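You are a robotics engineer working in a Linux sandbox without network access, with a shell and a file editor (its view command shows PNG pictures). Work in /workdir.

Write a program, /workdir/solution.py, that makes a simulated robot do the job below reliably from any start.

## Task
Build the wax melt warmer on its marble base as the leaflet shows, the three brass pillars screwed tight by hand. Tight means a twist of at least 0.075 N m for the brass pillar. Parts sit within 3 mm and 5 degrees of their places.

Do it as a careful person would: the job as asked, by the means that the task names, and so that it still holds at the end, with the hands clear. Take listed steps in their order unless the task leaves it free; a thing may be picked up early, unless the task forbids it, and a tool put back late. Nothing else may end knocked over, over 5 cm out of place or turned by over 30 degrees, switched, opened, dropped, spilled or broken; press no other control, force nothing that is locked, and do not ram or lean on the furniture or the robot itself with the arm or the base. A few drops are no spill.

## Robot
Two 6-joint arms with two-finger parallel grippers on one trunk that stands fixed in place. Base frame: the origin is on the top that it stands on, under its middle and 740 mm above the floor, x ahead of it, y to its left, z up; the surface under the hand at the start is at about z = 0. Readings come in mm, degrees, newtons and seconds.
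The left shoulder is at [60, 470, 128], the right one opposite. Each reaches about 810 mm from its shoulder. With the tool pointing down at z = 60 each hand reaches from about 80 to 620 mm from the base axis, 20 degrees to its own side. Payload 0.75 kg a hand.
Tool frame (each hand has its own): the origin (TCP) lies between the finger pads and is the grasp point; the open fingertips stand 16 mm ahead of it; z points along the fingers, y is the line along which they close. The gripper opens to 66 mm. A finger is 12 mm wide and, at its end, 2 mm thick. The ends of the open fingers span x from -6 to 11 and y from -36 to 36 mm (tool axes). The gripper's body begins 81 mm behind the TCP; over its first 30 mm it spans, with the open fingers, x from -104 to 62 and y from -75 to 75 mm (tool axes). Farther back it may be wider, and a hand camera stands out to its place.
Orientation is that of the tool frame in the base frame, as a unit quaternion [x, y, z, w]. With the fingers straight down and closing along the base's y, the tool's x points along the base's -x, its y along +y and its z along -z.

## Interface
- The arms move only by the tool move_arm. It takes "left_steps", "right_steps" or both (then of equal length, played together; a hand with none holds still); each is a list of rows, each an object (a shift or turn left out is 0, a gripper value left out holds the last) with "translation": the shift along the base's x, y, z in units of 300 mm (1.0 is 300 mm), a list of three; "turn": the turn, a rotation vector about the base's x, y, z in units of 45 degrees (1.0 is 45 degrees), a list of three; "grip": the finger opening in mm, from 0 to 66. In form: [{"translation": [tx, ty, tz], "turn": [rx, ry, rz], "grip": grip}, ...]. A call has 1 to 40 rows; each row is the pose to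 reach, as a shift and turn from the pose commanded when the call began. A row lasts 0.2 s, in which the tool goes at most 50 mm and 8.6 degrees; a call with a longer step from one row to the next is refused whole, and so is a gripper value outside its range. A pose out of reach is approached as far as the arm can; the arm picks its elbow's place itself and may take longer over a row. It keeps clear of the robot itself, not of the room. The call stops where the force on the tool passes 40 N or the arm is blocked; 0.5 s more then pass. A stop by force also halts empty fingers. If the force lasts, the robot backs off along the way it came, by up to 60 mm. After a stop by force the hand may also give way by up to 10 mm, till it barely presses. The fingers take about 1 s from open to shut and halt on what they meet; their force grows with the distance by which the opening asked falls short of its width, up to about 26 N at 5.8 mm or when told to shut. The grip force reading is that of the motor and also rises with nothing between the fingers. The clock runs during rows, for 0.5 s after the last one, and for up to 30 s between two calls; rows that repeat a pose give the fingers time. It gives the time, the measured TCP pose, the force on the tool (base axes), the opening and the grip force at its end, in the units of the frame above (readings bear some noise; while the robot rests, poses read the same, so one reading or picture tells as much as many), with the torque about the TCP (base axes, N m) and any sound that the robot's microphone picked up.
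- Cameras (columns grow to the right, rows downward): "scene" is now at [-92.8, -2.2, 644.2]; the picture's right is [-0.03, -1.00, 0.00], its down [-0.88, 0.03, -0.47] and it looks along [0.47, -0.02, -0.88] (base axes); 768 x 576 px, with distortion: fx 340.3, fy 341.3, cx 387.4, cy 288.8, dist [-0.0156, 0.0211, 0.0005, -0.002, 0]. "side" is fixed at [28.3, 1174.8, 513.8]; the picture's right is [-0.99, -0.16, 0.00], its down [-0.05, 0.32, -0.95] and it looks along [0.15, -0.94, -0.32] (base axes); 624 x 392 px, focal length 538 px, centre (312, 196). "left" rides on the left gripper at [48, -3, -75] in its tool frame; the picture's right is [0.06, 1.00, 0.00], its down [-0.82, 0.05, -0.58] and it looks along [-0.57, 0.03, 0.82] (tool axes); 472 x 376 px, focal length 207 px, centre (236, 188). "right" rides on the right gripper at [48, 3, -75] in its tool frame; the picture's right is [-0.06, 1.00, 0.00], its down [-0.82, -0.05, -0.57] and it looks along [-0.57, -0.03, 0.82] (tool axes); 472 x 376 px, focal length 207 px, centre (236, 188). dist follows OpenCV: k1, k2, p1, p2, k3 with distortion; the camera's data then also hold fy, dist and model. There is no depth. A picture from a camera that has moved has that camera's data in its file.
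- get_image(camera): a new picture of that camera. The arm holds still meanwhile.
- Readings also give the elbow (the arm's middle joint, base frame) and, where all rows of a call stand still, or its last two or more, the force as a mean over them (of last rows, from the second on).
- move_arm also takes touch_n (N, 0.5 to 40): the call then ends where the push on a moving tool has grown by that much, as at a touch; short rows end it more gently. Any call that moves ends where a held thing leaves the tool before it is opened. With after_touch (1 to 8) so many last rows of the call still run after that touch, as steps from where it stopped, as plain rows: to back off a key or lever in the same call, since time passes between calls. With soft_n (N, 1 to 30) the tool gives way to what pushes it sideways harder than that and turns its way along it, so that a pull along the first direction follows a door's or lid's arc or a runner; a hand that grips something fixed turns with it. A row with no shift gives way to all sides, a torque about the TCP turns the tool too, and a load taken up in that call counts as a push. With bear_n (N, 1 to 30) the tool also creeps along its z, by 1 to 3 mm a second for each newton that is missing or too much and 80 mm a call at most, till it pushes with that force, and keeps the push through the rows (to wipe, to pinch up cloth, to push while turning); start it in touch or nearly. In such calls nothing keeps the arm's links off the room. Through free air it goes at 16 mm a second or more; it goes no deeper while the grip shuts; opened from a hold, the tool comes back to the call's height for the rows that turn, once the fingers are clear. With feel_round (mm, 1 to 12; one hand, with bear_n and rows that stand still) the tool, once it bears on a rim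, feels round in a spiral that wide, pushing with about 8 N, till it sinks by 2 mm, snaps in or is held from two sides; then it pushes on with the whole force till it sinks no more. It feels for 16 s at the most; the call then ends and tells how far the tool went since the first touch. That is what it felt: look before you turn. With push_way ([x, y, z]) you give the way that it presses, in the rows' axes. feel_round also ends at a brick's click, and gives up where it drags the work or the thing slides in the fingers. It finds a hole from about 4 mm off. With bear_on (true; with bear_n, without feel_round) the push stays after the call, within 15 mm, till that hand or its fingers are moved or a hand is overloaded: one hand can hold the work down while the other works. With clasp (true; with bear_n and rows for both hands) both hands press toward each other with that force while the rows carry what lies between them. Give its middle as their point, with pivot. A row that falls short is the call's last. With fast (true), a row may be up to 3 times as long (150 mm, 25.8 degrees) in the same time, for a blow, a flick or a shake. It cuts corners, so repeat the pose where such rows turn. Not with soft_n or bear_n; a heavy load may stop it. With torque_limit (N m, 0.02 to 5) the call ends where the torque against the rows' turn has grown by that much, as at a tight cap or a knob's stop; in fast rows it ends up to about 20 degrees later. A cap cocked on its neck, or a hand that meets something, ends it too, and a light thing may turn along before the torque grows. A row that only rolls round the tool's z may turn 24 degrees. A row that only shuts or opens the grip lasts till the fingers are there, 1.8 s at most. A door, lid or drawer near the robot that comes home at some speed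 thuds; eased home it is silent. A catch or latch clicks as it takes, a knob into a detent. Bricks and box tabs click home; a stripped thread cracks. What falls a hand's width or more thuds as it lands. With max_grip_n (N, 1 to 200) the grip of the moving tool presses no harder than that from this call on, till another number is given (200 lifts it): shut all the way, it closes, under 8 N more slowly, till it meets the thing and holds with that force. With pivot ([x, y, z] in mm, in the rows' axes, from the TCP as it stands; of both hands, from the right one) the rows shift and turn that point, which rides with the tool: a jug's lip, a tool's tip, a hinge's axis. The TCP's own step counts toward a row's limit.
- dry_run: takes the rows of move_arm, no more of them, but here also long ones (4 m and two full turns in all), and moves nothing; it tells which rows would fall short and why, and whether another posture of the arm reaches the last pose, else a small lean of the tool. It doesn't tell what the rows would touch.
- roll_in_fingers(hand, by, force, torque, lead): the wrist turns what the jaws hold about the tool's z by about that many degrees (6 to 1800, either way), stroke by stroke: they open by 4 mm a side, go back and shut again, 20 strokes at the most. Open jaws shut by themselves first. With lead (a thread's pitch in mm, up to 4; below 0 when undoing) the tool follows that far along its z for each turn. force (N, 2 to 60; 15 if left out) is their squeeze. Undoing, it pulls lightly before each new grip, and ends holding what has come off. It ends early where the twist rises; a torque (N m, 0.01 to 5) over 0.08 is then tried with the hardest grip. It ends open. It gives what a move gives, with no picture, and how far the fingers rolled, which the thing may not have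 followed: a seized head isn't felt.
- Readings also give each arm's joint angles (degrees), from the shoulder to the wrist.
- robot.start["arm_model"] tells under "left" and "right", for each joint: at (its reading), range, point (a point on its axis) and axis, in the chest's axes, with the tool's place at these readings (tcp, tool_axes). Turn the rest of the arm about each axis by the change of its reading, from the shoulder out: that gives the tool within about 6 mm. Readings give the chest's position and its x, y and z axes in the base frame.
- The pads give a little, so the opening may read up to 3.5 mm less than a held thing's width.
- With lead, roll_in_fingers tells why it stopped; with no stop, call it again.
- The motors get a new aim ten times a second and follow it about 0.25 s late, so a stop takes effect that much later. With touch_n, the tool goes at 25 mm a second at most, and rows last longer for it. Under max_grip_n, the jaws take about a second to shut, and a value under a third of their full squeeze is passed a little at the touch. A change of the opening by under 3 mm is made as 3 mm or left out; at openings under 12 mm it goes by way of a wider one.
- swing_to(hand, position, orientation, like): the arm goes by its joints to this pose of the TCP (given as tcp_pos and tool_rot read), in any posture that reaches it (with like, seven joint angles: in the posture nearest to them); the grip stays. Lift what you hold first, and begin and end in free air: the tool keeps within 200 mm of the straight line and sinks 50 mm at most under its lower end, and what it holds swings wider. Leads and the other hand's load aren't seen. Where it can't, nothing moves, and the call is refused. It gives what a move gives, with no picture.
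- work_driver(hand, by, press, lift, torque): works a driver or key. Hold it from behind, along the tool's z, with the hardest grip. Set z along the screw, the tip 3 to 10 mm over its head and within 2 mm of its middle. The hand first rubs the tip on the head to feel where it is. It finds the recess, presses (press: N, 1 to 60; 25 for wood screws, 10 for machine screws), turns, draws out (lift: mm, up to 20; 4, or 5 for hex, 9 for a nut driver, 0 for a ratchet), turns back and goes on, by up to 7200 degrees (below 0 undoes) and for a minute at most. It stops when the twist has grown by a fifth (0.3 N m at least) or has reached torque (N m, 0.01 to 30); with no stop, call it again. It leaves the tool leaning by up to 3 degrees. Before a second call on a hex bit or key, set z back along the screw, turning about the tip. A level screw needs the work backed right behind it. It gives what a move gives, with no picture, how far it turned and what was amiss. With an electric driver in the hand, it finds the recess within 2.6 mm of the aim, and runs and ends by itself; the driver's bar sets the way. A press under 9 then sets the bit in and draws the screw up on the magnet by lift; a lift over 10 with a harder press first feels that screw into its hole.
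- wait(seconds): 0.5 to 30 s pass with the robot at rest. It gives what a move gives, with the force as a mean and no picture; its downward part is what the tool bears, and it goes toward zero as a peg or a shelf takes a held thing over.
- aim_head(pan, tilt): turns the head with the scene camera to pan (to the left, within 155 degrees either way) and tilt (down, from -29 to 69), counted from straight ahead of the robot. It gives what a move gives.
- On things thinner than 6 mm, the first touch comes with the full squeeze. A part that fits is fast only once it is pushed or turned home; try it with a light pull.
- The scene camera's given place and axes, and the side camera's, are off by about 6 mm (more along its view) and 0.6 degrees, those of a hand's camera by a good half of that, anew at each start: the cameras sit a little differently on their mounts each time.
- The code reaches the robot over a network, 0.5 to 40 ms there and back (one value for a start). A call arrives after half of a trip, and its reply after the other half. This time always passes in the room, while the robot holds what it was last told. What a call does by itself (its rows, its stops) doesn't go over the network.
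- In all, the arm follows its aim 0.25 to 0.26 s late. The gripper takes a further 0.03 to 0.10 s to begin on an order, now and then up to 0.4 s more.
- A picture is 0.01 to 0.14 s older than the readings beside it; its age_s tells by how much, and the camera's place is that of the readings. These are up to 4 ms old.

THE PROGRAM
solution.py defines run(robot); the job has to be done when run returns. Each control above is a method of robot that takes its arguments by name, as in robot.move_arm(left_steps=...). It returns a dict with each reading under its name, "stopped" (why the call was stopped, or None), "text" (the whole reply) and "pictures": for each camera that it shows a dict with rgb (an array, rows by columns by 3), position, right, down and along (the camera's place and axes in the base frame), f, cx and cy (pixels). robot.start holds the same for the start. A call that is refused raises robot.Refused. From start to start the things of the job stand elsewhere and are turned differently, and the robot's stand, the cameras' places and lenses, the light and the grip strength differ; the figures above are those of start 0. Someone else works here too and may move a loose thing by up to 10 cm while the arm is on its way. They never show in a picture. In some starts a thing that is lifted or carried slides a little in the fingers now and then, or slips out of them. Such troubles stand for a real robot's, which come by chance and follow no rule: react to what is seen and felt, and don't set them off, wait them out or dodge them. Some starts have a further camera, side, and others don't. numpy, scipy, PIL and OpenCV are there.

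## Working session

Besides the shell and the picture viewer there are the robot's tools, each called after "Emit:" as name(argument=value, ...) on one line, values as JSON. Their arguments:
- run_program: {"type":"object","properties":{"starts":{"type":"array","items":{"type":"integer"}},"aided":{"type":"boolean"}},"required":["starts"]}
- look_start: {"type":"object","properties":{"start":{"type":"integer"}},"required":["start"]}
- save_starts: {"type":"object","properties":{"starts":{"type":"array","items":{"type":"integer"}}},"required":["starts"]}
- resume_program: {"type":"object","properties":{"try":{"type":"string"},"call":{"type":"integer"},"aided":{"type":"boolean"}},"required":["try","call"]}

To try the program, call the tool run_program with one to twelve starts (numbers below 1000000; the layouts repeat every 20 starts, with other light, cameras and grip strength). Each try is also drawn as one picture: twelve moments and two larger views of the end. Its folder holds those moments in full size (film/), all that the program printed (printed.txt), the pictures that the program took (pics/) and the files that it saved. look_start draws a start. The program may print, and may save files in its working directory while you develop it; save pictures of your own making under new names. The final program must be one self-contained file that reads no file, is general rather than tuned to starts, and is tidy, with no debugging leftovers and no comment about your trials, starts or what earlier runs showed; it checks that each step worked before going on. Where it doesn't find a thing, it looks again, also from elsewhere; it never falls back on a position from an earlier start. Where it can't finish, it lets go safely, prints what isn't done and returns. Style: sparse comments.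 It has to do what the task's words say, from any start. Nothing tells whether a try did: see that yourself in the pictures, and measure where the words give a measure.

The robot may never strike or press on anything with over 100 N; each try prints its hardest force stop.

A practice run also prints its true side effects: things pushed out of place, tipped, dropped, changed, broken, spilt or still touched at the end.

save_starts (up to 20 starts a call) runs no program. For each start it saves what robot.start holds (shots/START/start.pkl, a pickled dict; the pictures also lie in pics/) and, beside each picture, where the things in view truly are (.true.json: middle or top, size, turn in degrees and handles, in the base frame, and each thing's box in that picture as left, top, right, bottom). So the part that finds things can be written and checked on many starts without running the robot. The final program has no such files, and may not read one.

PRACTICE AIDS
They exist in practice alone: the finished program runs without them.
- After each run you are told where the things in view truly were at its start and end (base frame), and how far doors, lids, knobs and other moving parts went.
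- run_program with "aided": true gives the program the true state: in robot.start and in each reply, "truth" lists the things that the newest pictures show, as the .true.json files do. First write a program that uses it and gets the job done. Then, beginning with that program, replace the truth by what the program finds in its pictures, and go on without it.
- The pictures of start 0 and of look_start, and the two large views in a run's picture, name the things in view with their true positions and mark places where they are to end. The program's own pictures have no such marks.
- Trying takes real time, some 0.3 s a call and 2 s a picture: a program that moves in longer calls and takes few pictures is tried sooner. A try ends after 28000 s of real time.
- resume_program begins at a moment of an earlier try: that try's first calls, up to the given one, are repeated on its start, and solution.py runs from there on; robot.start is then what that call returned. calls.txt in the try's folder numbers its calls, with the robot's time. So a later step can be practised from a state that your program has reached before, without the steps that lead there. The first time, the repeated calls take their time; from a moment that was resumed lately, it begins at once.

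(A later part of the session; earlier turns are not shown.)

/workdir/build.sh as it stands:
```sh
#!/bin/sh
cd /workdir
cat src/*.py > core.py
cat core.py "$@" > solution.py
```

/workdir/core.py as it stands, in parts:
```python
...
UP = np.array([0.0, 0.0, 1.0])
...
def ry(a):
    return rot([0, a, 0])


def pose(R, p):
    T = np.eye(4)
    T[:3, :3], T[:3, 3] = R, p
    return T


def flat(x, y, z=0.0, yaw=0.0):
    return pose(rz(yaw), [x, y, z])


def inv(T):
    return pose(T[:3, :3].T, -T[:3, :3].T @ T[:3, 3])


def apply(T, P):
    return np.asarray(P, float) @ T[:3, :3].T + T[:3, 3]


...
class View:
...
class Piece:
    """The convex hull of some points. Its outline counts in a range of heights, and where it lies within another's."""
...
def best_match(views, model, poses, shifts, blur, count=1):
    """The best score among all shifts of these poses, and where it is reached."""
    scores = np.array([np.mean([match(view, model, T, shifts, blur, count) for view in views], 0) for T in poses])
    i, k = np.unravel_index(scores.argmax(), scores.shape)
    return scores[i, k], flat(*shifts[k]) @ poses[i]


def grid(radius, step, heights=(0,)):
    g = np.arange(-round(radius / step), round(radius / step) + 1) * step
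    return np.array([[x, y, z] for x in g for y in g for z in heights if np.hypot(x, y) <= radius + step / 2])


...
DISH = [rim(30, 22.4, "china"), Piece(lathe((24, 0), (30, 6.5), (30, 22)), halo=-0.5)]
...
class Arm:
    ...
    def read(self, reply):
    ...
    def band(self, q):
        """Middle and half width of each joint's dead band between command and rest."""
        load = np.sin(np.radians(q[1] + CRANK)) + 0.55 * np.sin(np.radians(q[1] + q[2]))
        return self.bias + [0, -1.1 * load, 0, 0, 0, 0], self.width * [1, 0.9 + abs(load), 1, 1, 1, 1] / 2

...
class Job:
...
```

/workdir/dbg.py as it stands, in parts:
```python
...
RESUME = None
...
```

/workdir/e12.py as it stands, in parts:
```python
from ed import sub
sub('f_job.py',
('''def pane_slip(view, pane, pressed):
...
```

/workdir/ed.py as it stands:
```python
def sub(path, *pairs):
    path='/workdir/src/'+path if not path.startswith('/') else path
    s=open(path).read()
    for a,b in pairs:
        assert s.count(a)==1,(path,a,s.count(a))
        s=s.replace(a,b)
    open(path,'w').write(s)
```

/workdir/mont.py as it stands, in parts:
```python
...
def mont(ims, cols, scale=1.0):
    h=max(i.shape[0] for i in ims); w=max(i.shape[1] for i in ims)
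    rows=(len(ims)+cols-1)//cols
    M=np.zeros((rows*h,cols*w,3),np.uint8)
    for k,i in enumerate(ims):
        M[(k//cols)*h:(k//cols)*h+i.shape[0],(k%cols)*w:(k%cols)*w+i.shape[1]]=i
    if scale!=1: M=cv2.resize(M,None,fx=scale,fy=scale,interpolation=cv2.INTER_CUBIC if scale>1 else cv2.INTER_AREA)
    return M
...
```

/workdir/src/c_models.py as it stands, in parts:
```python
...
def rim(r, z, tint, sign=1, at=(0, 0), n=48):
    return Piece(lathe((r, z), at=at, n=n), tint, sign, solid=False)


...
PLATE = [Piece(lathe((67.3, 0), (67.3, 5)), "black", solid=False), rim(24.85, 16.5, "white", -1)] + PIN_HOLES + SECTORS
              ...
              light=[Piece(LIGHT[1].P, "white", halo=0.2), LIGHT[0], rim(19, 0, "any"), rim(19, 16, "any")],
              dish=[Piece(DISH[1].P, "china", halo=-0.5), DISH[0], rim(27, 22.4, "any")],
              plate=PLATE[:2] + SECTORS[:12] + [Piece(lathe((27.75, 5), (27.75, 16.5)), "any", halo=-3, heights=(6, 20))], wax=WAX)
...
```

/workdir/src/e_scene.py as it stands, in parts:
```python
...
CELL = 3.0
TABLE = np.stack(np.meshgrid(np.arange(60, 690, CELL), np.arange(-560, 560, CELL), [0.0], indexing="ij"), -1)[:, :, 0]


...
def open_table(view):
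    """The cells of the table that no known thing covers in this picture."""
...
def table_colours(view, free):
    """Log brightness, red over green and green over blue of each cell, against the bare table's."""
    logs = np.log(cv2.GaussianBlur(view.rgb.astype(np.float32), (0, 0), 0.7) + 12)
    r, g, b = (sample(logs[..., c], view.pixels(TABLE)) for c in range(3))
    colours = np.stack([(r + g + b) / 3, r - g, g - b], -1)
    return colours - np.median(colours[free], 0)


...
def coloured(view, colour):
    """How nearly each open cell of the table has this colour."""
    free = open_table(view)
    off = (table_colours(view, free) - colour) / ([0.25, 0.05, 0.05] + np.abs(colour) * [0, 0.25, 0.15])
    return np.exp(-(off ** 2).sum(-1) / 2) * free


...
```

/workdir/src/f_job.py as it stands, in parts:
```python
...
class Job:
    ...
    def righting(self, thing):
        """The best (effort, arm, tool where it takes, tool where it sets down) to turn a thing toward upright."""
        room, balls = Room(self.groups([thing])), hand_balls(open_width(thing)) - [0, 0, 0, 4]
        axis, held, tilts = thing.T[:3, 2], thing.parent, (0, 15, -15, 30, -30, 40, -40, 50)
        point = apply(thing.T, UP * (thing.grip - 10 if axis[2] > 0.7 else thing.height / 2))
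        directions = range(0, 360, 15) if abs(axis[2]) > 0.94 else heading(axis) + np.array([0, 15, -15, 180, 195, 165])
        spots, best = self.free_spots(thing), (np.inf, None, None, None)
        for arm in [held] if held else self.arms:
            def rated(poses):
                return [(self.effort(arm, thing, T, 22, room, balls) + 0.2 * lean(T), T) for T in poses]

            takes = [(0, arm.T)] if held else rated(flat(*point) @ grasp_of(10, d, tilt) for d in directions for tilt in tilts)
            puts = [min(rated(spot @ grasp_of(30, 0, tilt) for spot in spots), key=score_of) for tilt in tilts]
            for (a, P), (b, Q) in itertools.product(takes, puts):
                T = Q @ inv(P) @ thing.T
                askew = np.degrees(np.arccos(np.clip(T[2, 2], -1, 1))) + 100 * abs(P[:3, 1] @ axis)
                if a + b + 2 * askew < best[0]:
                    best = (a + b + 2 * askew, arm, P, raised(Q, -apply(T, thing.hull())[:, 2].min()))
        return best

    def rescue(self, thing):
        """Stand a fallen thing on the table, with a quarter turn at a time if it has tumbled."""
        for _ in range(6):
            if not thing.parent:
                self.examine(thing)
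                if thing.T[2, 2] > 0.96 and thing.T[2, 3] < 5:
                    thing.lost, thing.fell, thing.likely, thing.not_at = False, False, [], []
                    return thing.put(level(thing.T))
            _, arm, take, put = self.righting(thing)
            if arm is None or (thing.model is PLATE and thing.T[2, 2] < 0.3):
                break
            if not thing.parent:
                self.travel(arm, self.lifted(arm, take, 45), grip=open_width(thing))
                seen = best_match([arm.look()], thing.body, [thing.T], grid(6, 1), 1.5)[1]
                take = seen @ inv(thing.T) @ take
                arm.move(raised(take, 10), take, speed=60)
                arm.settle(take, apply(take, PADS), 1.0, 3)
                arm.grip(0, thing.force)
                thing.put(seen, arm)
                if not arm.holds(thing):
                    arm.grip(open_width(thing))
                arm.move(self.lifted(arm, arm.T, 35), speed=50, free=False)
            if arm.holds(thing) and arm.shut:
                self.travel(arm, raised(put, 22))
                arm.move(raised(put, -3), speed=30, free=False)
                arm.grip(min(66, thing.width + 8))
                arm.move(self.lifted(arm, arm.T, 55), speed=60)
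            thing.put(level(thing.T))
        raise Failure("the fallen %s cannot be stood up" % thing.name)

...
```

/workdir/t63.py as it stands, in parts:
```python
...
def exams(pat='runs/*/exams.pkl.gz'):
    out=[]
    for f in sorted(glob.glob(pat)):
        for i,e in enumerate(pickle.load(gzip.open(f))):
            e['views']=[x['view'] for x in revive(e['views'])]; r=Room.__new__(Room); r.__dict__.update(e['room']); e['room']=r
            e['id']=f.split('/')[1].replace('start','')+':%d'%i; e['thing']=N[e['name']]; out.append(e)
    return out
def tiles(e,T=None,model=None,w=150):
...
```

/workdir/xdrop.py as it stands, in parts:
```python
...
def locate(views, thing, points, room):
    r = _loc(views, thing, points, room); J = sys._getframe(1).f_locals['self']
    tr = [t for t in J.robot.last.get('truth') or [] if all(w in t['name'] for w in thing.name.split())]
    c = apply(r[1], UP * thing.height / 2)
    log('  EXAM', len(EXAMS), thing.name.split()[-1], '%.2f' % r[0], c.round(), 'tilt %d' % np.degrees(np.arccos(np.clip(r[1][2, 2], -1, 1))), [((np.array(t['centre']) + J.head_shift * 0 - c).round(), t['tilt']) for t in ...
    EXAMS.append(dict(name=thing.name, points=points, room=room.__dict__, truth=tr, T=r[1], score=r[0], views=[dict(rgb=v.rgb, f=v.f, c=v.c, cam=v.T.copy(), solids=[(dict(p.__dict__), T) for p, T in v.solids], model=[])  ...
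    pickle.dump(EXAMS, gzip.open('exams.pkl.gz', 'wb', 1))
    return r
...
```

Emit:
run_program(starts=[4,5,6,7,9,10], aided=true)

```text
start 4: the program ran to its end; ended at 1234 s after 538 calls; force stops 0; side effects: none; picture: runs/038_start4/film.png
truly, at the start (base frame, mm): marble warmer base middle [403.0, 93.0, 15.0], turned -92.0 degrees; teal tealight holder middle [440.0, 366.0, 13.0], turned 49.0 degrees; red night light middle [133.0, 355.0, 11.0], turned -93.0 degrees; amber pane middle [296.0, 247.0, 48.0], turned -95.0 degrees; amber pane middle [346.0, 242.0, 48.0], turned -95.0 degrees; amber pane middle [395.0, 238.0, 48.0], turned -95.0 degrees; black top plate middle [359.0, -193.0, 9.0], turned -178.0 degrees; white melt dish middle [238.0, 92.0, 11.0], turned 15.0 degrees; purple wax melt middle [513.0, 330.0, 10.0], turned -10.0 degrees; brass pillar middle [358.0, -75.0, 59.0], turned -91.0 degrees; brass pillar middle [408.0, -76.0, 59.0], turned -91.0 degrees; brass pillar middle [458.0, -77.0, 59.0], turned -91.0 degrees; pane stand middle [346.0, 242.0, 12.0], turned -95.0 degrees; pillar block middle [408.0, -76.0, 11.0], turned -91.0 degrees; medium mould tube middle [373.0, -330.0, 40.0], turned -90.0 degrees; wide mould tube middle [278.0, -330.0, 31.0], turned -90.0 degrees
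truly, at the end (base frame, mm): marble warmer base middle [402.0, 109.0, 15.0], turned -95.0 degrees; teal tealight holder middle [402.0, 108.0, 31.0], turned -161.0 degrees; red night light middle [402.0, 108.0, 48.0], turned -34.0 degrees; amber pane middle [418.0, 75.0, 56.0], turned 25.0 degrees; amber pane middle [361.0, 112.0, 56.0], turned -95.0 degrees; amber pane middle [425.0, 141.0, 56.0], turned -35.0 degrees; black top plate middle [403.0, 42.0, 66.0], turned -137.0 degrees; white melt dish middle [238.0, 92.0, 11.0], turned 15.0 degrees; purple wax melt middle [513.0, 330.0, 10.0], turned -10.0 degrees; brass pillar middle [458.0, 104.0, 71.0], turned -102.0 degrees; brass pillar middle [378.0, 160.0, 71.0], turned -77.0 degrees; brass pillar middle [370.0, 63.0, 71.0], turned -75.0 degrees; yellow mould foot middle [278.0, -420.0, 10.0], turned -90.0 degrees; red mould foot middle [373.0, -420.0, 10.0], turned -90.0 degrees; wide mould tube middle [278.0, -330.0, 31.0], turned -90.0 degrees; medium mould tube middle [373.0, -330.0, 40.0], turned -90.0 degrees
FAILURE the top plate on the pins the fallen top plate cannot be stood up
0.62 0.32 0.52 0.47 0.60 0.36 [1140, 1117, 1110]

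start 5: the program ran to its end; ended at 1609 s after 687 calls; force stops 0; side effects: none; picture: runs/038_start5/film.png
truly, at the start (base frame, mm): marble warmer base middle [280.0, 33.0, 15.0], turned -88.0 degrees; teal tealight holder middle [244.0, 417.0, 13.0], turned 80.0 degrees; red night light middle [506.0, 315.0, 11.0], turned -78.0 degrees; amber pane middle [230.0, 172.0, 48.0], turned -79.0 degrees; amber pane middle [279.0, 181.0, 48.0], turned -79.0 degrees; amber pane middle [328.0, 191.0, 48.0], turned -79.0 degrees; black top plate middle [306.0, -227.0, 9.0], turned 107.0 degrees; white melt dish middle [444.0, -222.0, 11.0], turned 105.0 degrees; purple wax melt middle [415.0, 212.0, 10.0], turned -27.0 degrees; brass pillar middle [341.0, -93.0, 59.0], turned -88.0 degrees; brass pillar middle [391.0, -92.0, 59.0], turned -88.0 degrees; brass pillar middle [441.0, -90.0, 59.0], turned -88.0 degrees; pillar block middle [391.0, -92.0, 11.0], turned -88.0 degrees; pane stand middle [279.0, 181.0, 12.0], turned -79.0 degrees; warmer leaflet middle [597.0, 3.0, 133.0], turned -91.0 degrees; medium mould tube middle [323.0, -380.0, 40.0], turned -90.0 degrees
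truly, at the end (base frame, mm): marble warmer base middle [278.0, 25.0, 15.0], turned -93.0 degrees; teal tealight holder middle [279.0, 25.0, 31.0], turned 51.0 degrees; red night light middle [279.0, 26.0, 48.0], turned 101.0 degrees; amber pane middle [295.0, -7.0, 56.0], turned -153.0 degrees; amber pane middle [299.0, 57.0, 56.0], turned -33.0 degrees; amber pane middle [238.0, 27.0, 56.0], turned -93.0 degrees; black top plate middle [279.0, 26.0, 122.0], turned 147.0 degrees; white melt dish middle [278.0, 25.0, 135.0], turned 120.0 degrees; purple wax melt middle [278.0, 24.0, 145.0], turned -53.0 degrees; brass pillar middle [253.0, 75.0, 71.0], turned -57.0 degrees; brass pillar middle [334.0, 22.0, 71.0], turned -145.0 degrees; brass pillar middle [248.0, -22.0, 71.0], turned -57.0 degrees; medium mould tube middle [323.0, -380.0, 40.0], turned -90.0 degrees; red mould foot middle [323.0, -470.0, 10.0], turned -90.0 degrees; wide mould tube middle [228.0, -380.0, 31.0], turned -90.0 degrees; yellow mould foot middle [228.0, -470.0, 10.0], turned -90.0 degrees
0.61 0.33 0.55 0.26 0.66 0.41 [1143, 1191, 1124]

start 6: the program ran to its end; ended at 1826 s after 742 calls; force stops 0; side effects: none; picture: runs/038_start6/film.png
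truly, at the start (base frame, mm): marble warmer base middle [344.0, 127.0, 15.0], turned -80.0 degrees; teal tealight holder middle [191.0, 368.0, 13.0], turned -70.0 degrees; red night light middle [214.0, 455.0, 11.0], turned 174.0 degrees; amber pane middle [327.0, 331.0, 48.0], turned -102.0 degrees; amber pane middle [376.0, 321.0, 48.0], turned -102.0 degrees; amber pane middle [425.0, 311.0, 48.0], turned -102.0 degrees; black top plate middle [241.0, -146.0, 9.0], turned -94.0 degrees; white melt dish middle [560.0, -156.0, 11.0], turned -121.0 degrees; purple wax melt middle [391.0, 465.0, 10.0], turned 39.0 degrees; brass pillar middle [254.0, -14.0, 59.0], turned -88.0 degrees; brass pillar middle [304.0, -12.0, 59.0], turned -88.0 degrees; brass pillar middle [354.0, -11.0, 59.0], turned -88.0 degrees; pane stand middle [376.0, 321.0, 12.0], turned -102.0 degrees; pillar block middle [304.0, -12.0, 11.0], turned -88.0 degrees; warmer leaflet middle [620.0, 127.0, 133.0], turned -84.0 degrees; wide mould tube middle [278.0, -280.0, 31.0], turned -90.0 degrees
truly, at the end (base frame, mm): marble warmer base middle [344.0, 135.0, 15.0], turned -77.0 degrees; teal tealight holder middle [344.0, 134.0, 31.0], turned -101.0 degrees; red night light middle [345.0, 134.0, 48.0], turned -162.0 degrees; amber pane middle [369.0, 108.0, 56.0], turned -137.0 degrees; amber pane middle [356.0, 172.0, 56.0], turned -17.0 degrees; amber pane middle [308.0, 127.0, 56.0], turned -77.0 degrees; black top plate middle [344.0, 134.0, 122.0], turned -77.0 degrees; white melt dish middle [344.0, 133.0, 135.0], turned -121.0 degrees; purple wax melt middle [343.0, 133.0, 145.0], turned -81.0 degrees; brass pillar middle [398.0, 147.0, 71.0], turned -123.0 degrees; brass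 pillar middle [327.0, 81.0, 71.0], turned -122.0 degrees; brass pillar middle [306.0, 176.0, 71.0], turned -78.0 degrees; yellow mould foot middle [278.0, -370.0, 10.0], turned -90.0 degrees; red mould foot middle [373.0, -370.0, 10.0], turned -90.0 degrees; wide mould tube middle [278.0, -280.0, 31.0], turned -90.0 degrees; pane stand middle [377.0, 321.0, 12.0], turned -102.0 degrees
0.65 0.34 0.62 0.30 0.65 0.36 [1077, 1088, 1092]

start 7: the program ran to its end; ended at 160 s after 65 calls; force stops 0; side effects: none; picture: runs/038_start7/film.png
truly, at the start (base frame, mm): marble warmer base middle [367.0, 24.0, 15.0], turned -173.0 degrees; teal tealight holder middle [269.0, 346.0, 13.0], turned -144.0 degrees; red night light middle [575.0, 354.0, 11.0], turned -142.0 degrees; amber pane middle [268.0, 230.0, 48.0], turned -98.0 degrees; amber pane middle [318.0, 224.0, 48.0], turned -98.0 degrees; amber pane middle [367.0, 217.0, 48.0], turned -98.0 degrees; black top plate middle [139.0, -5.0, 9.0], turned -4.0 degrees; white melt dish middle [236.0, -172.0, 11.0], turned 155.0 degrees; purple wax melt middle [446.0, 243.0, 10.0], turned -121.0 degrees; brass pillar middle [387.0, -116.0, 59.0], turned -108.0 degrees; brass pillar middle [435.0, -132.0, 59.0], turned -108.0 degrees; brass pillar middle [482.0, -148.0, 59.0], turned -108.0 degrees; pane stand middle [318.0, 224.0, 12.0], turned -98.0 degrees; pillar block middle [435.0, -132.0, 11.0], turned -108.0 degrees; medium mould tube middle [373.0, -380.0, 40.0], turned -90.0 degrees; warmer leaflet middle [637.0, 78.0, 133.0], turned -88.0 degrees
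truly, at the end (base frame, mm): marble warmer base middle [367.0, 24.0, 15.0], turned -173.0 degrees; teal tealight holder middle [395.0, 689.0, 23.0], turned -98.0 degrees; red night light middle [575.0, 354.0, 11.0], turned -142.0 degrees; amber pane middle [268.0, 230.0, 48.0], turned -98.0 degrees; amber pane middle [318.0, 223.0, 48.0], turned -98.0 degrees; amber pane middle [368.0, 217.0, 48.0], turned -98.0 degrees; black top plate middle [139.0, -5.0, 9.0], turned -4.0 degrees; white melt dish middle [236.0, -172.0, 11.0], turned 155.0 degrees; purple wax melt middle [446.0, 243.0, 10.0], turned -121.0 degrees; brass pillar middle [387.0, -116.0, 59.0], turned -108.0 degrees; brass pillar middle [435.0, -132.0, 59.0], turned -108.0 degrees; brass pillar middle [482.0, -148.0, 59.0], turned -108.0 degrees; wide mould tube middle [278.0, -380.0, 31.0], turned -90.0 degrees; yellow mould foot middle [278.0, -470.0, 10.0], turned -90.0 degrees; medium mould tube middle [373.0, -380.0, 40.0], turned -90.0 degrees; red mould foot middle [373.0, -470.0, 10.0], turned -90.0 degrees
FAILURE the teal holder in the brass ring the teal holder is not to be found
 []

start 9: the program ran to its end; ended at 1257 s after 549 calls; force stops 0; side effects: none; picture: runs/038_start9/film.png
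truly, at the start (base frame, mm): marble warmer base middle [364.0, 34.0, 15.0], turned -71.0 degrees; teal tealight holder middle [193.0, 91.0, 13.0], turned 98.0 degrees; red night light middle [185.0, 251.0, 11.0], turned 49.0 degrees; amber pane middle [291.0, 201.0, 48.0], turned -86.0 degrees; amber pane middle [340.0, 205.0, 48.0], turned -86.0 degrees; amber pane middle [390.0, 208.0, 48.0], turned -86.0 degrees; black top plate middle [145.0, -211.0, 9.0], turned 82.0 degrees; white melt dish middle [528.0, -279.0, 11.0], turned 140.0 degrees; purple wax melt middle [483.0, 301.0, 10.0], turned -152.0 degrees; brass pillar middle [293.0, -98.0, 59.0], turned -95.0 degrees; brass pillar middle [342.0, -102.0, 59.0], turned -95.0 degrees; brass pillar middle [392.0, -106.0, 59.0], turned -95.0 degrees; pane stand middle [340.0, 205.0, 12.0], turned -86.0 degrees; pillar block middle [342.0, -102.0, 11.0], turned -95.0 degrees; warmer leaflet middle [607.0, 2.0, 133.0], turned -81.0 degrees; wide mould tube middle [278.0, -380.0, 31.0], turned -90.0 degrees
truly, at the end (base frame, mm): marble warmer base middle [363.0, 40.0, 15.0], turned -76.0 degrees; teal tealight holder middle [363.0, 40.0, 31.0], turned -4.0 degrees; red night light middle [363.0, 40.0, 48.0], turned 72.0 degrees; amber pane middle [390.0, 12.0, 56.0], turned -136.0 degrees; amber pane middle [373.0, 78.0, 56.0], turned -16.0 degrees; amber pane middle [327.0, 31.0, 56.0], turned -76.0 degrees; black top plate middle [317.0, -27.0, 67.0], turned 72.0 degrees; white melt dish middle [528.0, -279.0, 11.0], turned 140.0 degrees; purple wax melt middle [483.0, 301.0, 10.0], turned -152.0 degrees; brass pillar middle [417.0, 53.0, 71.0], turned -91.0 degrees; brass pillar middle [324.0,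 80.0, 71.0], turned -76.0 degrees; brass pillar middle [347.0, -14.0, 71.0], turned -92.0 degrees; wide mould tube middle [278.0, -380.0, 31.0], turned -90.0 degrees; yellow mould foot middle [278.0, -470.0, 10.0], turned -90.0 degrees; medium mould tube middle [373.0, -380.0, 40.0], turned -90.0 degrees; red mould foot middle [373.0, -470.0, 10.0], turned -90.0 degrees
FAILURE the top plate on the pins the fallen top plate cannot be stood up
0.65 0.38 0.61 0.34 0.66 0.42 [1082, 1085, 1079]

start 10: the program ran to its end; ended at 2179 s after 924 calls; force stops 0; side effects: none; picture: runs/038_start10/film.png
truly, at the start (base frame, mm): marble warmer base middle [302.0, 63.0, 15.0], turned -87.0 degrees; teal tealight holder middle [237.0, 382.0, 13.0], turned 20.0 degrees; red night light middle [419.0, 144.0, 11.0], turned 150.0 degrees; amber pane middle [237.0, 220.0, 48.0], turned -56.0 degrees; amber pane middle [279.0, 248.0, 48.0], turned -56.0 degrees; amber pane middle [320.0, 277.0, 48.0], turned -56.0 degrees; black top plate middle [310.0, -186.0, 9.0], turned 99.0 degrees; white melt dish middle [473.0, -164.0, 11.0], turned 6.0 degrees; purple wax melt middle [413.0, 214.0, 10.0], turned -85.0 degrees; brass pillar middle [276.0, -65.0, 59.0], turned -89.0 degrees; brass pillar middle [326.0, -64.0, 59.0], turned -89.0 degrees; brass pillar middle [376.0, -63.0, 59.0], turned -89.0 degrees; slim mould tube middle [418.0, -330.0, 50.0], turned -90.0 degrees; pillar block middle [326.0, -64.0, 11.0], turned -89.0 degrees; medium mould tube middle [323.0, -330.0, 40.0], turned -90.0 degrees; pane stand middle [279.0, 248.0, 12.0], turned -56.0 degrees
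truly, at the end (base frame, mm): marble warmer base middle [292.0, 73.0, 15.0], turned -94.0 degrees; teal tealight holder middle [292.0, 73.0, 31.0], turned 39.0 degrees; red night light middle [293.0, 72.0, 48.0], turned -166.0 degrees; amber pane middle [310.0, 37.0, 56.0], turned 25.0 degrees; amber pane middle [254.0, 76.0, 56.0], turned -94.0 degrees; amber pane middle [314.0, 104.0, 56.0], turned -35.0 degrees; black top plate middle [293.0, 73.0, 122.0], turned 26.0 degrees; white melt dish middle [405.0, -2.0, 11.0], turned 59.0 degrees; purple wax melt middle [413.0, 214.0, 10.0], turned -85.0 degrees; brass pillar middle [348.0, 69.0, 71.0], turned -106.0 degrees; brass pillar middle [268.0, 124.0, 71.0], turned -96.0 degrees; brass pillar middle [261.0, 27.0, 71.0], turned -75.0 degrees; red mould foot middle [323.0, -420.0, 10.0], turned -90.0 degrees; yellow mould foot middle [228.0, -420.0, 10.0], turned -90.0 degrees; medium mould tube middle [323.0, -330.0, 40.0], turned -90.0 degrees; wide mould tube middle [228.0, -330.0, 31.0], turned -90.0 degrees
FAILURE the dish on the collar the melt dish is not where it was
0.60 0.38 0.59 0.30 0.54 0.25 [1133, 1141, 1118]
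```

```bash
cd /workdir; sed -n '/CK 10/,$p' runs/038_start10/log.txt | grep -E "DROP|EXAM|RIGHT|TROUBLE|FOUND|fit|pick|place|seated" | cut -c1-150 | head -48; for s in 4 5 6 9 10; do echo == $s; grep -E "DROP|EXAM|RIGHT|TROUBLE" runs/038_start$s/log.txt | awk '{printf "%s ", ($1=="DROP" ? "\n" $2 : $1=="EXAM" ? $4 "@" $(NF-5>0?0+NF-NF+1:1) : substr($1,1,1))}' | sed 's/@EXAM//g' | cut -c1-200; echo; done
```

```text
      fit214 track sight melt dish 0.99 111 [ 0.9  0.6 -0.7 -0.  -0.1 -0. ]
      fit215 track sight melt dish 0.99 111 [ 0.9  1.2 -0.7 -0.  -0.1 -0. ]
      fit216 track sight melt dish 0.99 111 [ 0.9 -0.9 -0.7 -0.  -0.1 -0. ]
      fit217 track sight melt dish 0.98 111 [ 0.2 -0.2 -0.9 -0.  -0.2 -0. ]
 pick t1638 c700 f218 r melt dish tilt 22 open 59.0 [-1.5  0.  -0.8  0.  -0.2  0.1]
DROP dish [355.  39. 176.] to go 65 tilt 31
  TROUBLE t1658 c707 f218 the melt dish has left the fingers 0.0 [298.1  72.3 179.2]
  EXAM 12 dish 0.37 [411.  -4.   9.] tilt 0 [(array([-6.,  2.,  2.]), 180)]
  FOUND melt dish [410.8  -3.5   0. ] None
      fit218 track sight melt dish 0.39 49 [ 0.4 -1.2 -0.   0.  -0.   0. ]
      fit219 track sight melt dish 0.40 51 [ 0.5 -0.4  0.2  0.1 -0.   0. ]
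      fit220 track sight melt dish 0.41 52 [ 1.2 -1.8 -0.   0.  -0.   0. ]
  TROUBLE t1700 c719 f221 the melt dish is not where it was 65.8 [414.3  -2.9  66. ]
  FOUND melt dish [ 508.4 -562.     0. ] None
      fit221 track sight melt dish 0.20 21 [ 0.4  2.3 -0.1 -0.   0.   0. ]
      fit222 track sight melt dish 0.22 23 [ 1.7  1.  -0.2 -0.   0.   0. ]
      fit223 track sight melt dish 0.21 23 [ 0.4  0.1 -0.7  0.   0.1  0. ]
  TROUBLE t1744 c739 f224 the melt dish is not where it was 65.8 [ 507.9 -561.7   65.5]
  FOUND melt dish [ 505.2 -436.3    0. ] None
      fit224 track sight melt dish 0.11 12 [-2.7  0.7 -0.   0.  -0.  -0. ]
      fit225 track sight melt dish 0.19 17 [ 1.1 -0.7  0.   0.   0.  -0. ]
      fit226 track sight melt dish 0.11 12 [-2.7  0.7 -0.   0.  -0.  -0. ]
  TROUBLE t1781 c759 f227 the melt dish is not where it was 65.5 [ 503.8 -440.3   65.8]
  EXAM 13 dish 0.37 [411.  -4.   9.] tilt 0 [(array([-6.,  2.,  2.]), 180)]
  FOUND melt dish [410.8  -3.5   0. ] None
      fit227 track sight melt dish 0.40 49 [ 0.5 -1.8  0.4  0.1  0.   0. ]
      fit228 track sight melt dish 0.40 49 [ 0.8 -0.8  0.4  0.1  0.   0. ]
      fit229 track sight melt dish 0.47 55 [ 1.9 -0.  -0.9 -0.2 -0.   0. ]
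  TROUBLE t1819 c770 f230 the melt dish is not where it was 65.8 [414.2  -6.1  62.3]
  FOUND melt dish [ 516.  -562.3    0. ] None
      fit230 track sight melt dish 0.20 20 [-0.1  0.4  0.1 -0.  -0.   0. ]
      fit231 track sight melt dish 0.21 23 [ 1.6  0.4 -0.2  0.   0.  -0. ]
      fit232 track sight melt dish 0.16 18 [ 0.5  0.5 -0.2  0.   0.  -0. ]
  TROUBLE t1863 c790 f233 the melt dish is not where it was 65.5 [ 517.7 -561.5   68.9]
  FOUND melt dish [ 509.8 -449.9    0. ] None
      fit233 track sight melt dish 0.15 17 [ 0.1 -1.4 -0.  -0.  -0.   0. ]
      fit234 track sight melt dish 0.20 19 [ 0.8 -1.7 -0.1  0.  -0.   0. ]
      fit235 track sight melt dish 0.20 19 [ 1.  -1.  -0.1  0.  -0.   0. ]
  TROUBLE t1901 c810 f236 the melt dish is not where it was 65.8 [ 509.3 -448.5   64.4]
  EXAM 14 dish 0.37 [411.  -4.   9.] tilt 0 [(array([-6.,  2.,  2.]), 180)]
  FOUND melt dish [410.8  -3.5   0. ] None
      fit236 track sight melt dish 0.42 52 [ 0.4 -1.6  0.3  0.1 -0.  -0. ]
      fit237 track sight melt dish 0.42 52 [ 0.7 -0.6  0.4  0.1 -0.  -0. ]
      fit238 track sight melt dish 0.42 52 [ 1.2 -2.2  0.3  0.1 -0.   0. ]
  TROUBLE t1938 c821 f239 the melt dish is not where it was 65.8 [413.5  -4.7  63.1]
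  FOUND melt dish [ 516.6 -562.3    0. ] None
      fit239 track sight melt dish 0.15 16 [1.1 0.2 0.  0.  0.  0. ]
      fit240 track sight melt dish 0.24 25 [ 0.2  0.2  0.3 -0.  -0.  -0. ]
== 4

holder T 0.37 R 0.41 
holder T 0.41 R 0.41 T 
light T 0.28 
light T 0.31 R 0.27 
plate T 0.26 0.36 R 

== 5

holder T 0.42 
holder T 0.41 
light T 0.28 
light T 0.34 R 0.28 R 0.28 
plate T 0.38 R 0.50 
dish T 0.49 
wax T 0.27 0.30 
wax T 0.21 0.26 R 0.31 

== 6

holder T 0.40 
holder T 0.41 R 0.41 
light T 0.34 R 0.26 0.28 R 0.28 
light T 0.33 R 0.28 
plate T 0.46 R 0.49 T 
dish T 0.41 
wax T 0.32 R 0.33 
wax T 0.27 R 0.33 R 0.32 

== 9

holder T 0.34 R 0.34 R 0.42 
holder T 0.36 R 0.42 
light T 0.28 
light T 0.28 R 0.28 
plate T 0.28 0.39 R 

== 10

holder T 0.39 R 0.41 
holder T 0.42 R 0.40 
light T 0.28 R 0.29 
light T 0.33 R 0.33 R 0.25 R 0.28 T 
plate T 0.35 R 0.50 T 
dish T 0.37 T T T 0.37 T T T 0.37 T T T 0.36 T T T 0.37 T 
```

```bash
cd /workdir; cat > t73.py <<'E'
from t63 import *
E=[e for e in exams('runs/038*/exams.pkl.gz') if e['id'] in ('038_10:12',) or 'plate' in e['name']]
cv2.imwrite('v/a.png',mont([im for e in E for im in tiles(e,model=e['thing'].body,w=160)],9,1))
e=[e for e in E if 'dish' in e['name']][0]; th=e['thing']; m=flat(0,0,th.height/2); F=e['T']@m@pose(ry(180),[0,0,0])@inv(m)
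for model in (th.body,th.body[:1],[Piece(DISH[1].P,'any')],[Piece(DISH[1].P,'white')]):
    print([round(best_match(e['views'],model,[T],grid(4,1,range(-3,4)),1.2,30)[0],2) for T in (e['T'],F)])
E
python3 t73.py
```

```text
[np.float64(0.38), np.float64(0.29)]
[np.float64(0.26), np.float64(0.26)]
[np.float64(0.28), np.float64(0.28)]
[np.float64(0.23), np.float64(0.22)]
```

View /workdir/v/a.png

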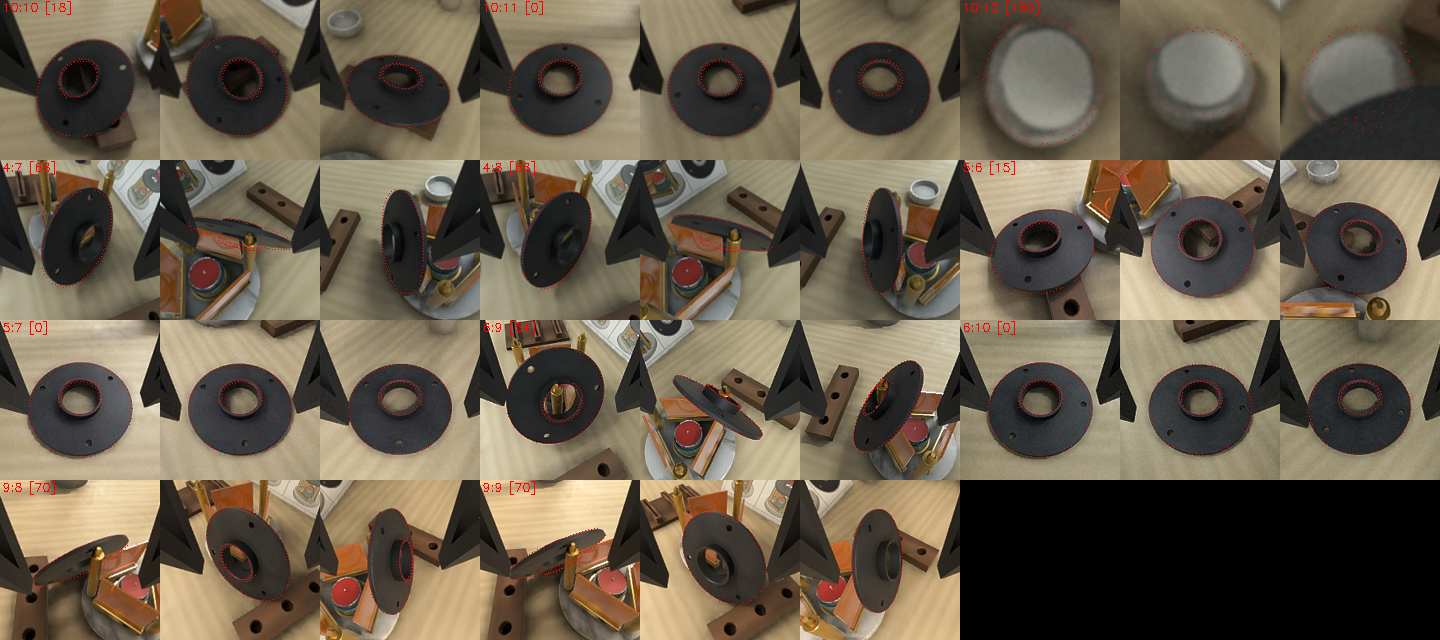

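```bash
cd /workdir; python3 - <<'E'
from ed import sub
sub('c_models.py',("""rim(27, 22.4, "any")]""","""rim(27, 22.4, "black"), rim(24, 0, "china")]"""))
sub('e_scene.py',("np.arange(60, 690, CELL), np.arange(-560, 560, CELL), [0.0], indexing=\"ij\"), -1)[:, :, 0]\n","np.arange(0, 690, CELL), np.arange(-752, 752, CELL), [0.0], indexing=\"ij\"), -1)[:, :, 0]\nWORKPLACE = (TABLE[..., 0] >= 60) & (abs(TABLE[..., 1]) <= 560)\n"),
("np.median(colours[free], 0)","np.median(colours[free & WORKPLACE], 0)"),
("""    \"\"\"How nearly each open cell of the table has this colour.\"\"\"
    free = open_table(view)
""","""    \"\"\"How nearly each open cell of the workplace has this colour.\"\"\"
    free = open_table(view) & WORKPLACE
"""))
sub('f_job.py',("thing.lost, thing.fell, thing.likely, thing.not_at = False, False, [], []","thing.lost, thing.likely = False, []"),
("thing.model is PLATE and thing.T[2, 2] < 0.3","thing.model is PLATE and thing.T[2, 2] < 0.1"),
("if axis[2] > 0.7 else","if axis[2] > 0.7 or thing.model is PLATE else"))
E
grep -n "not_at\|\.fell" src/*.py; ./build.sh dbg.py xdrop.py; cat > t74.py <<'E'
from t63 import *
for e in exams():
    th=e['thing']
    if 'dish' not in th.name or e['id'] in('038_10:14','038_10:15','038_10:16'): continue
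    s,T=locate(e['views'],th,e['points'],e['room']); m=flat(0,0,th.height/2)
    w=lambda T: sum(best_match([view], th.body, [T], grid(2, 0.5) @ view.T[:3, :3].T, 1.0, 60)[0] for view in e['views'])/3
    print(e['id'],'%.2f'%s,'est %3d'%np.degrees(np.arccos(np.clip(T[2,2],-1,1))),[(t['tilt'],(apply(T,UP*th.height/2)-t['centre']).round()) for t in e['truth']],'%.2f %.2f'%(w(T),w(T@m@pose(ry(180),[0,0,0])@inv(m))))
E
python3 t74.py
```

```text
src/c_models.py:82:        self.body, self.lost, self.fell, self.likely, self.not_at = None, False, False, [], []
src/e_scene.py:74:        score *= 0.5 ** sum(norm(T[:2, 3] - p) < 30 for p in thing.not_at)
src/f_job.py:134:        if thing.body and self.before and (thing.fell or len(thing.not_at) > 2):
src/f_job.py:180:            root.not_at.append(root.T[:2, 3])
src/f_job.py:331:                    thing.lost = thing.fell = True
036_1:11 0.39 est   3 [(0, array([-1., -0., -2.]))] 0.34 0.11
036_1:12 0.45 est   0 [(0, array([-1., -1., -2.]))] 0.40 0.10
036_1:13 0.45 est   0 [(0, array([-2.,  0.,  0.]))] 0.38 0.13
036_2:10 0.35 est   3 [(0, array([ 2.,  1., -0.]))] 0.30 0.13
036_2:11 0.44 est   0 [(0, array([ 3.,  1., -1.]))] 0.38 0.07
036_2:12 0.44 est   0 [(0, array([4., 1., 0.]))] 0.38 0.16
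038_10:12 0.34 est 180 [(180, array([7., 0., 0.]))] 0.25 0.16
038_10:13 0.35 est 180 [(180, array([ 7., -1.,  1.]))] 0.26 0.15
038_5:8 0.46 est   0 [(0, array([ 4., -4., -1.]))] 0.40 0.12
038_6:11 0.40 est   0 [(0, array([-2., -2.,  0.]))] 0.38 0.13
```

```bash
cd /workdir; cat > xres.py <<'E'

import glob, json
from PIL import Image
_restore, _hv = restore, Job.head_view
def restore(robot, path):
    J = _restore(robot, path); J.robot.last = robot.start
    for a in J.arms: a.read(robot.start); a.adrift, a.parked = True, False; a.command = a.q + a.band(a.q)[0]
    n = pickle.load(open(path, 'rb'))['n']
    f = [f for f in sorted(glob.glob('/workdir/runs/%s/pics/*scene.json' % RESUME[0])) if int(f.split('/')[-1][:3]) >= n][0]
    p = json.load(open(f)); p['rgb'] = np.array(Image.open(f[:-4] + 'png').convert('RGB')); v = View(p); v.T[:3, 3] += J.head_shift
    def once():
        del J.head_view; t = J.things[LOST]; t.lost = t.fell = True
        return v
    J.head_view = once
    return J
DROPS = dict(holder=0, light=0, plate=0, dish=0, wax=0)
E
grep -n "CK 9\|CK 10\|TROUBLE" runs/038_start9/log.txt | tail -3 | cut -c1-100;  grep -n "CK 9\|CK 10\|TROUBLE" runs/038_start4/log.txt | tail -2 | cut -c1-100; printf "RESUME, LOST = ('038_start10', 10), 'dish'\n" > x.py; ./build.sh dbg.py xdrop.py xres.py x.py
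```

```text
147:  TROUBLE t525 c187 f47 the night light has left the fingers 0.0 [370.4  34.9  90.3]
355:CK 9 512
365:  TROUBLE t1189 c531 f171 the top plate has left the fingers 0.0 [366.2  38.4 174.9]
381:CK 9 498
393:  TROUBLE t1165 c520 f179 the top plate has left the fingers 0.0 [407.2 101.  179.3]
```

Emit:
resume_program(try="038_start10", call=707, aided=true)

```text
start 10: the program ran to its end; ended at 2084 s after 138 calls; force stops 0; side effects: none; picture: runs/039_start10/film.png
truly, at the start (base frame, mm): marble warmer base middle [302.0, 63.0, 15.0], turned -87.0 degrees; teal tealight holder middle [237.0, 382.0, 13.0], turned 20.0 degrees; red night light middle [419.0, 144.0, 11.0], turned 150.0 degrees; amber pane middle [237.0, 220.0, 48.0], turned -56.0 degrees; amber pane middle [279.0, 248.0, 48.0], turned -56.0 degrees; amber pane middle [320.0, 277.0, 48.0], turned -56.0 degrees; black top plate middle [310.0, -186.0, 9.0], turned 99.0 degrees; white melt dish middle [473.0, -164.0, 11.0], turned 6.0 degrees; purple wax melt middle [413.0, 214.0, 10.0], turned -85.0 degrees; brass pillar middle [276.0, -65.0, 59.0], turned -89.0 degrees; brass pillar middle [326.0, -64.0, 59.0], turned -89.0 degrees; brass pillar middle [376.0, -63.0, 59.0], turned -89.0 degrees; slim mould tube middle [418.0, -330.0, 50.0], turned -90.0 degrees; pillar block middle [326.0, -64.0, 11.0], turned -89.0 degrees; medium mould tube middle [323.0, -330.0, 40.0], turned -90.0 degrees; pane stand middle [279.0, 248.0, 12.0], turned -56.0 degrees
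truly, at the end (base frame, mm): marble warmer base middle [292.0, 73.0, 15.0], turned -94.0 degrees; teal tealight holder middle [292.0, 73.0, 31.0], turned 39.0 degrees; red night light middle [293.0, 72.0, 48.0], turned -166.0 degrees; amber pane middle [310.0, 37.0, 56.0], turned 25.0 degrees; amber pane middle [254.0, 76.0, 56.0], turned -94.0 degrees; amber pane middle [314.0, 104.0, 56.0], turned -35.0 degrees; black top plate middle [293.0, 73.0, 122.0], turned 26.0 degrees; white melt dish middle [293.0, 74.0, 135.0], turned -116.0 degrees; purple wax melt middle [292.0, 73.0, 145.0], turned -120.0 degrees; brass pillar middle [348.0, 69.0, 71.0], turned -106.0 degrees; brass pillar middle [268.0, 124.0, 71.0], turned -96.0 degrees; brass pillar middle [261.0, 27.0, 71.0], turned -75.0 degrees; red mould foot middle [323.0, -420.0, 10.0], turned -90.0 degrees; yellow mould foot middle [228.0, -420.0, 10.0], turned -90.0 degrees; medium mould tube middle [323.0, -330.0, 40.0], turned -90.0 degrees; wide mould tube middle [228.0, -330.0, 31.0], turned -90.0 degrees
 []
```

```bash
cd /workdir; grep -E "EXAM|RIGHT|TROUBLE" runs/039_start10/log.txt | cut -c1-110; printf "RESUME, LOST = ('038_start9', 9), 'plate'\n" > x.py; ./build.sh dbg.py xdrop.py xres.py x.py
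```

```text
  EXAM 0 dish 0.08 [269. -41.  41.] tilt 66 [(array([136.,  39., -30.]), 180)]
  EXAM 1 dish 0.09 [275. -30.  31.] tilt 90 [(array([130.,  28., -20.]), 180)]
  EXAM 2 dish 0.16 [309. 116. 101.] tilt 7 [(array([  96., -118.,  -90.]), 180)]
  EXAM 3 dish 0.14 [319. 107. 108.] tilt 25 [(array([  86., -109.,  -97.]), 180)]
  EXAM 4 dish 0.15 [255.  94. 108.] tilt 119 [(array([150., -96., -97.]), 180)]
  EXAM 5 dish 0.16 [262. 108. 112.] tilt 119 [(array([ 143., -110., -101.]), 180)]
  EXAM 6 dish 0.35 [411.  -3.  13.] tilt 180 [(array([-6.,  1., -2.]), 180)]
  RIGHT 209 r tilts 40 50
  EXAM 7 dish 0.25 [155.   8.  30.] tilt 90 [(array([-6., -0., -0.]), 90)]
  RIGHT 156 r tilts 14 40
  EXAM 8 dish 0.42 [ 173. -174.   10.] tilt 0 [(array([-4., -1.,  1.]), 0)]
```

Emit:
resume_program(try="038_start9", call=531, aided=true)

```text
start 9: the program ran to its end; ended at 1542 s after 134 calls; force stops 0; side effects: none; picture: runs/040_start9/film.png
truly, at the start (base frame, mm): marble warmer base middle [364.0, 34.0, 15.0], turned -71.0 degrees; teal tealight holder middle [193.0, 91.0, 13.0], turned 98.0 degrees; red night light middle [185.0, 251.0, 11.0], turned 49.0 degrees; amber pane middle [291.0, 201.0, 48.0], turned -86.0 degrees; amber pane middle [340.0, 205.0, 48.0], turned -86.0 degrees; amber pane middle [390.0, 208.0, 48.0], turned -86.0 degrees; black top plate middle [145.0, -211.0, 9.0], turned 82.0 degrees; white melt dish middle [528.0, -279.0, 11.0], turned 140.0 degrees; purple wax melt middle [483.0, 301.0, 10.0], turned -152.0 degrees; brass pillar middle [293.0, -98.0, 59.0], turned -95.0 degrees; brass pillar middle [342.0, -102.0, 59.0], turned -95.0 degrees; brass pillar middle [392.0, -106.0, 59.0], turned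 -95.0 degrees; pane stand middle [340.0, 205.0, 12.0], turned -86.0 degrees; pillar block middle [342.0, -102.0, 11.0], turned -95.0 degrees; warmer leaflet middle [607.0, 2.0, 133.0], turned -81.0 degrees; wide mould tube middle [278.0, -380.0, 31.0], turned -90.0 degrees
truly, at the end (base frame, mm): marble warmer base middle [363.0, 40.0, 15.0], turned -76.0 degrees; teal tealight holder middle [363.0, 40.0, 31.0], turned -4.0 degrees; red night light middle [363.0, 40.0, 48.0], turned 72.0 degrees; amber pane middle [390.0, 12.0, 56.0], turned -136.0 degrees; amber pane middle [373.0, 78.0, 56.0], turned -16.0 degrees; amber pane middle [327.0, 31.0, 56.0], turned -76.0 degrees; black top plate middle [363.0, 39.0, 122.0], turned 44.0 degrees; white melt dish middle [364.0, 40.0, 135.0], turned -145.0 degrees; purple wax melt middle [364.0, 39.0, 145.0], turned 163.0 degrees; brass pillar middle [417.0, 53.0, 71.0], turned -91.0 degrees; brass pillar middle [324.0, 80.0, 71.0], turned -76.0 degrees; brass pillar middle [347.0, -14.0, 71.0], turned -92.0 degrees; yellow mould foot middle [278.0, -470.0, 10.0], turned -90.0 degrees; wide mould tube middle [278.0, -380.0, 31.0], turned -90.0 degrees; medium mould tube middle [373.0, -380.0, 40.0], turned -90.0 degrees; red mould foot middle [373.0, -470.0, 10.0], turned -90.0 degrees
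 []
```

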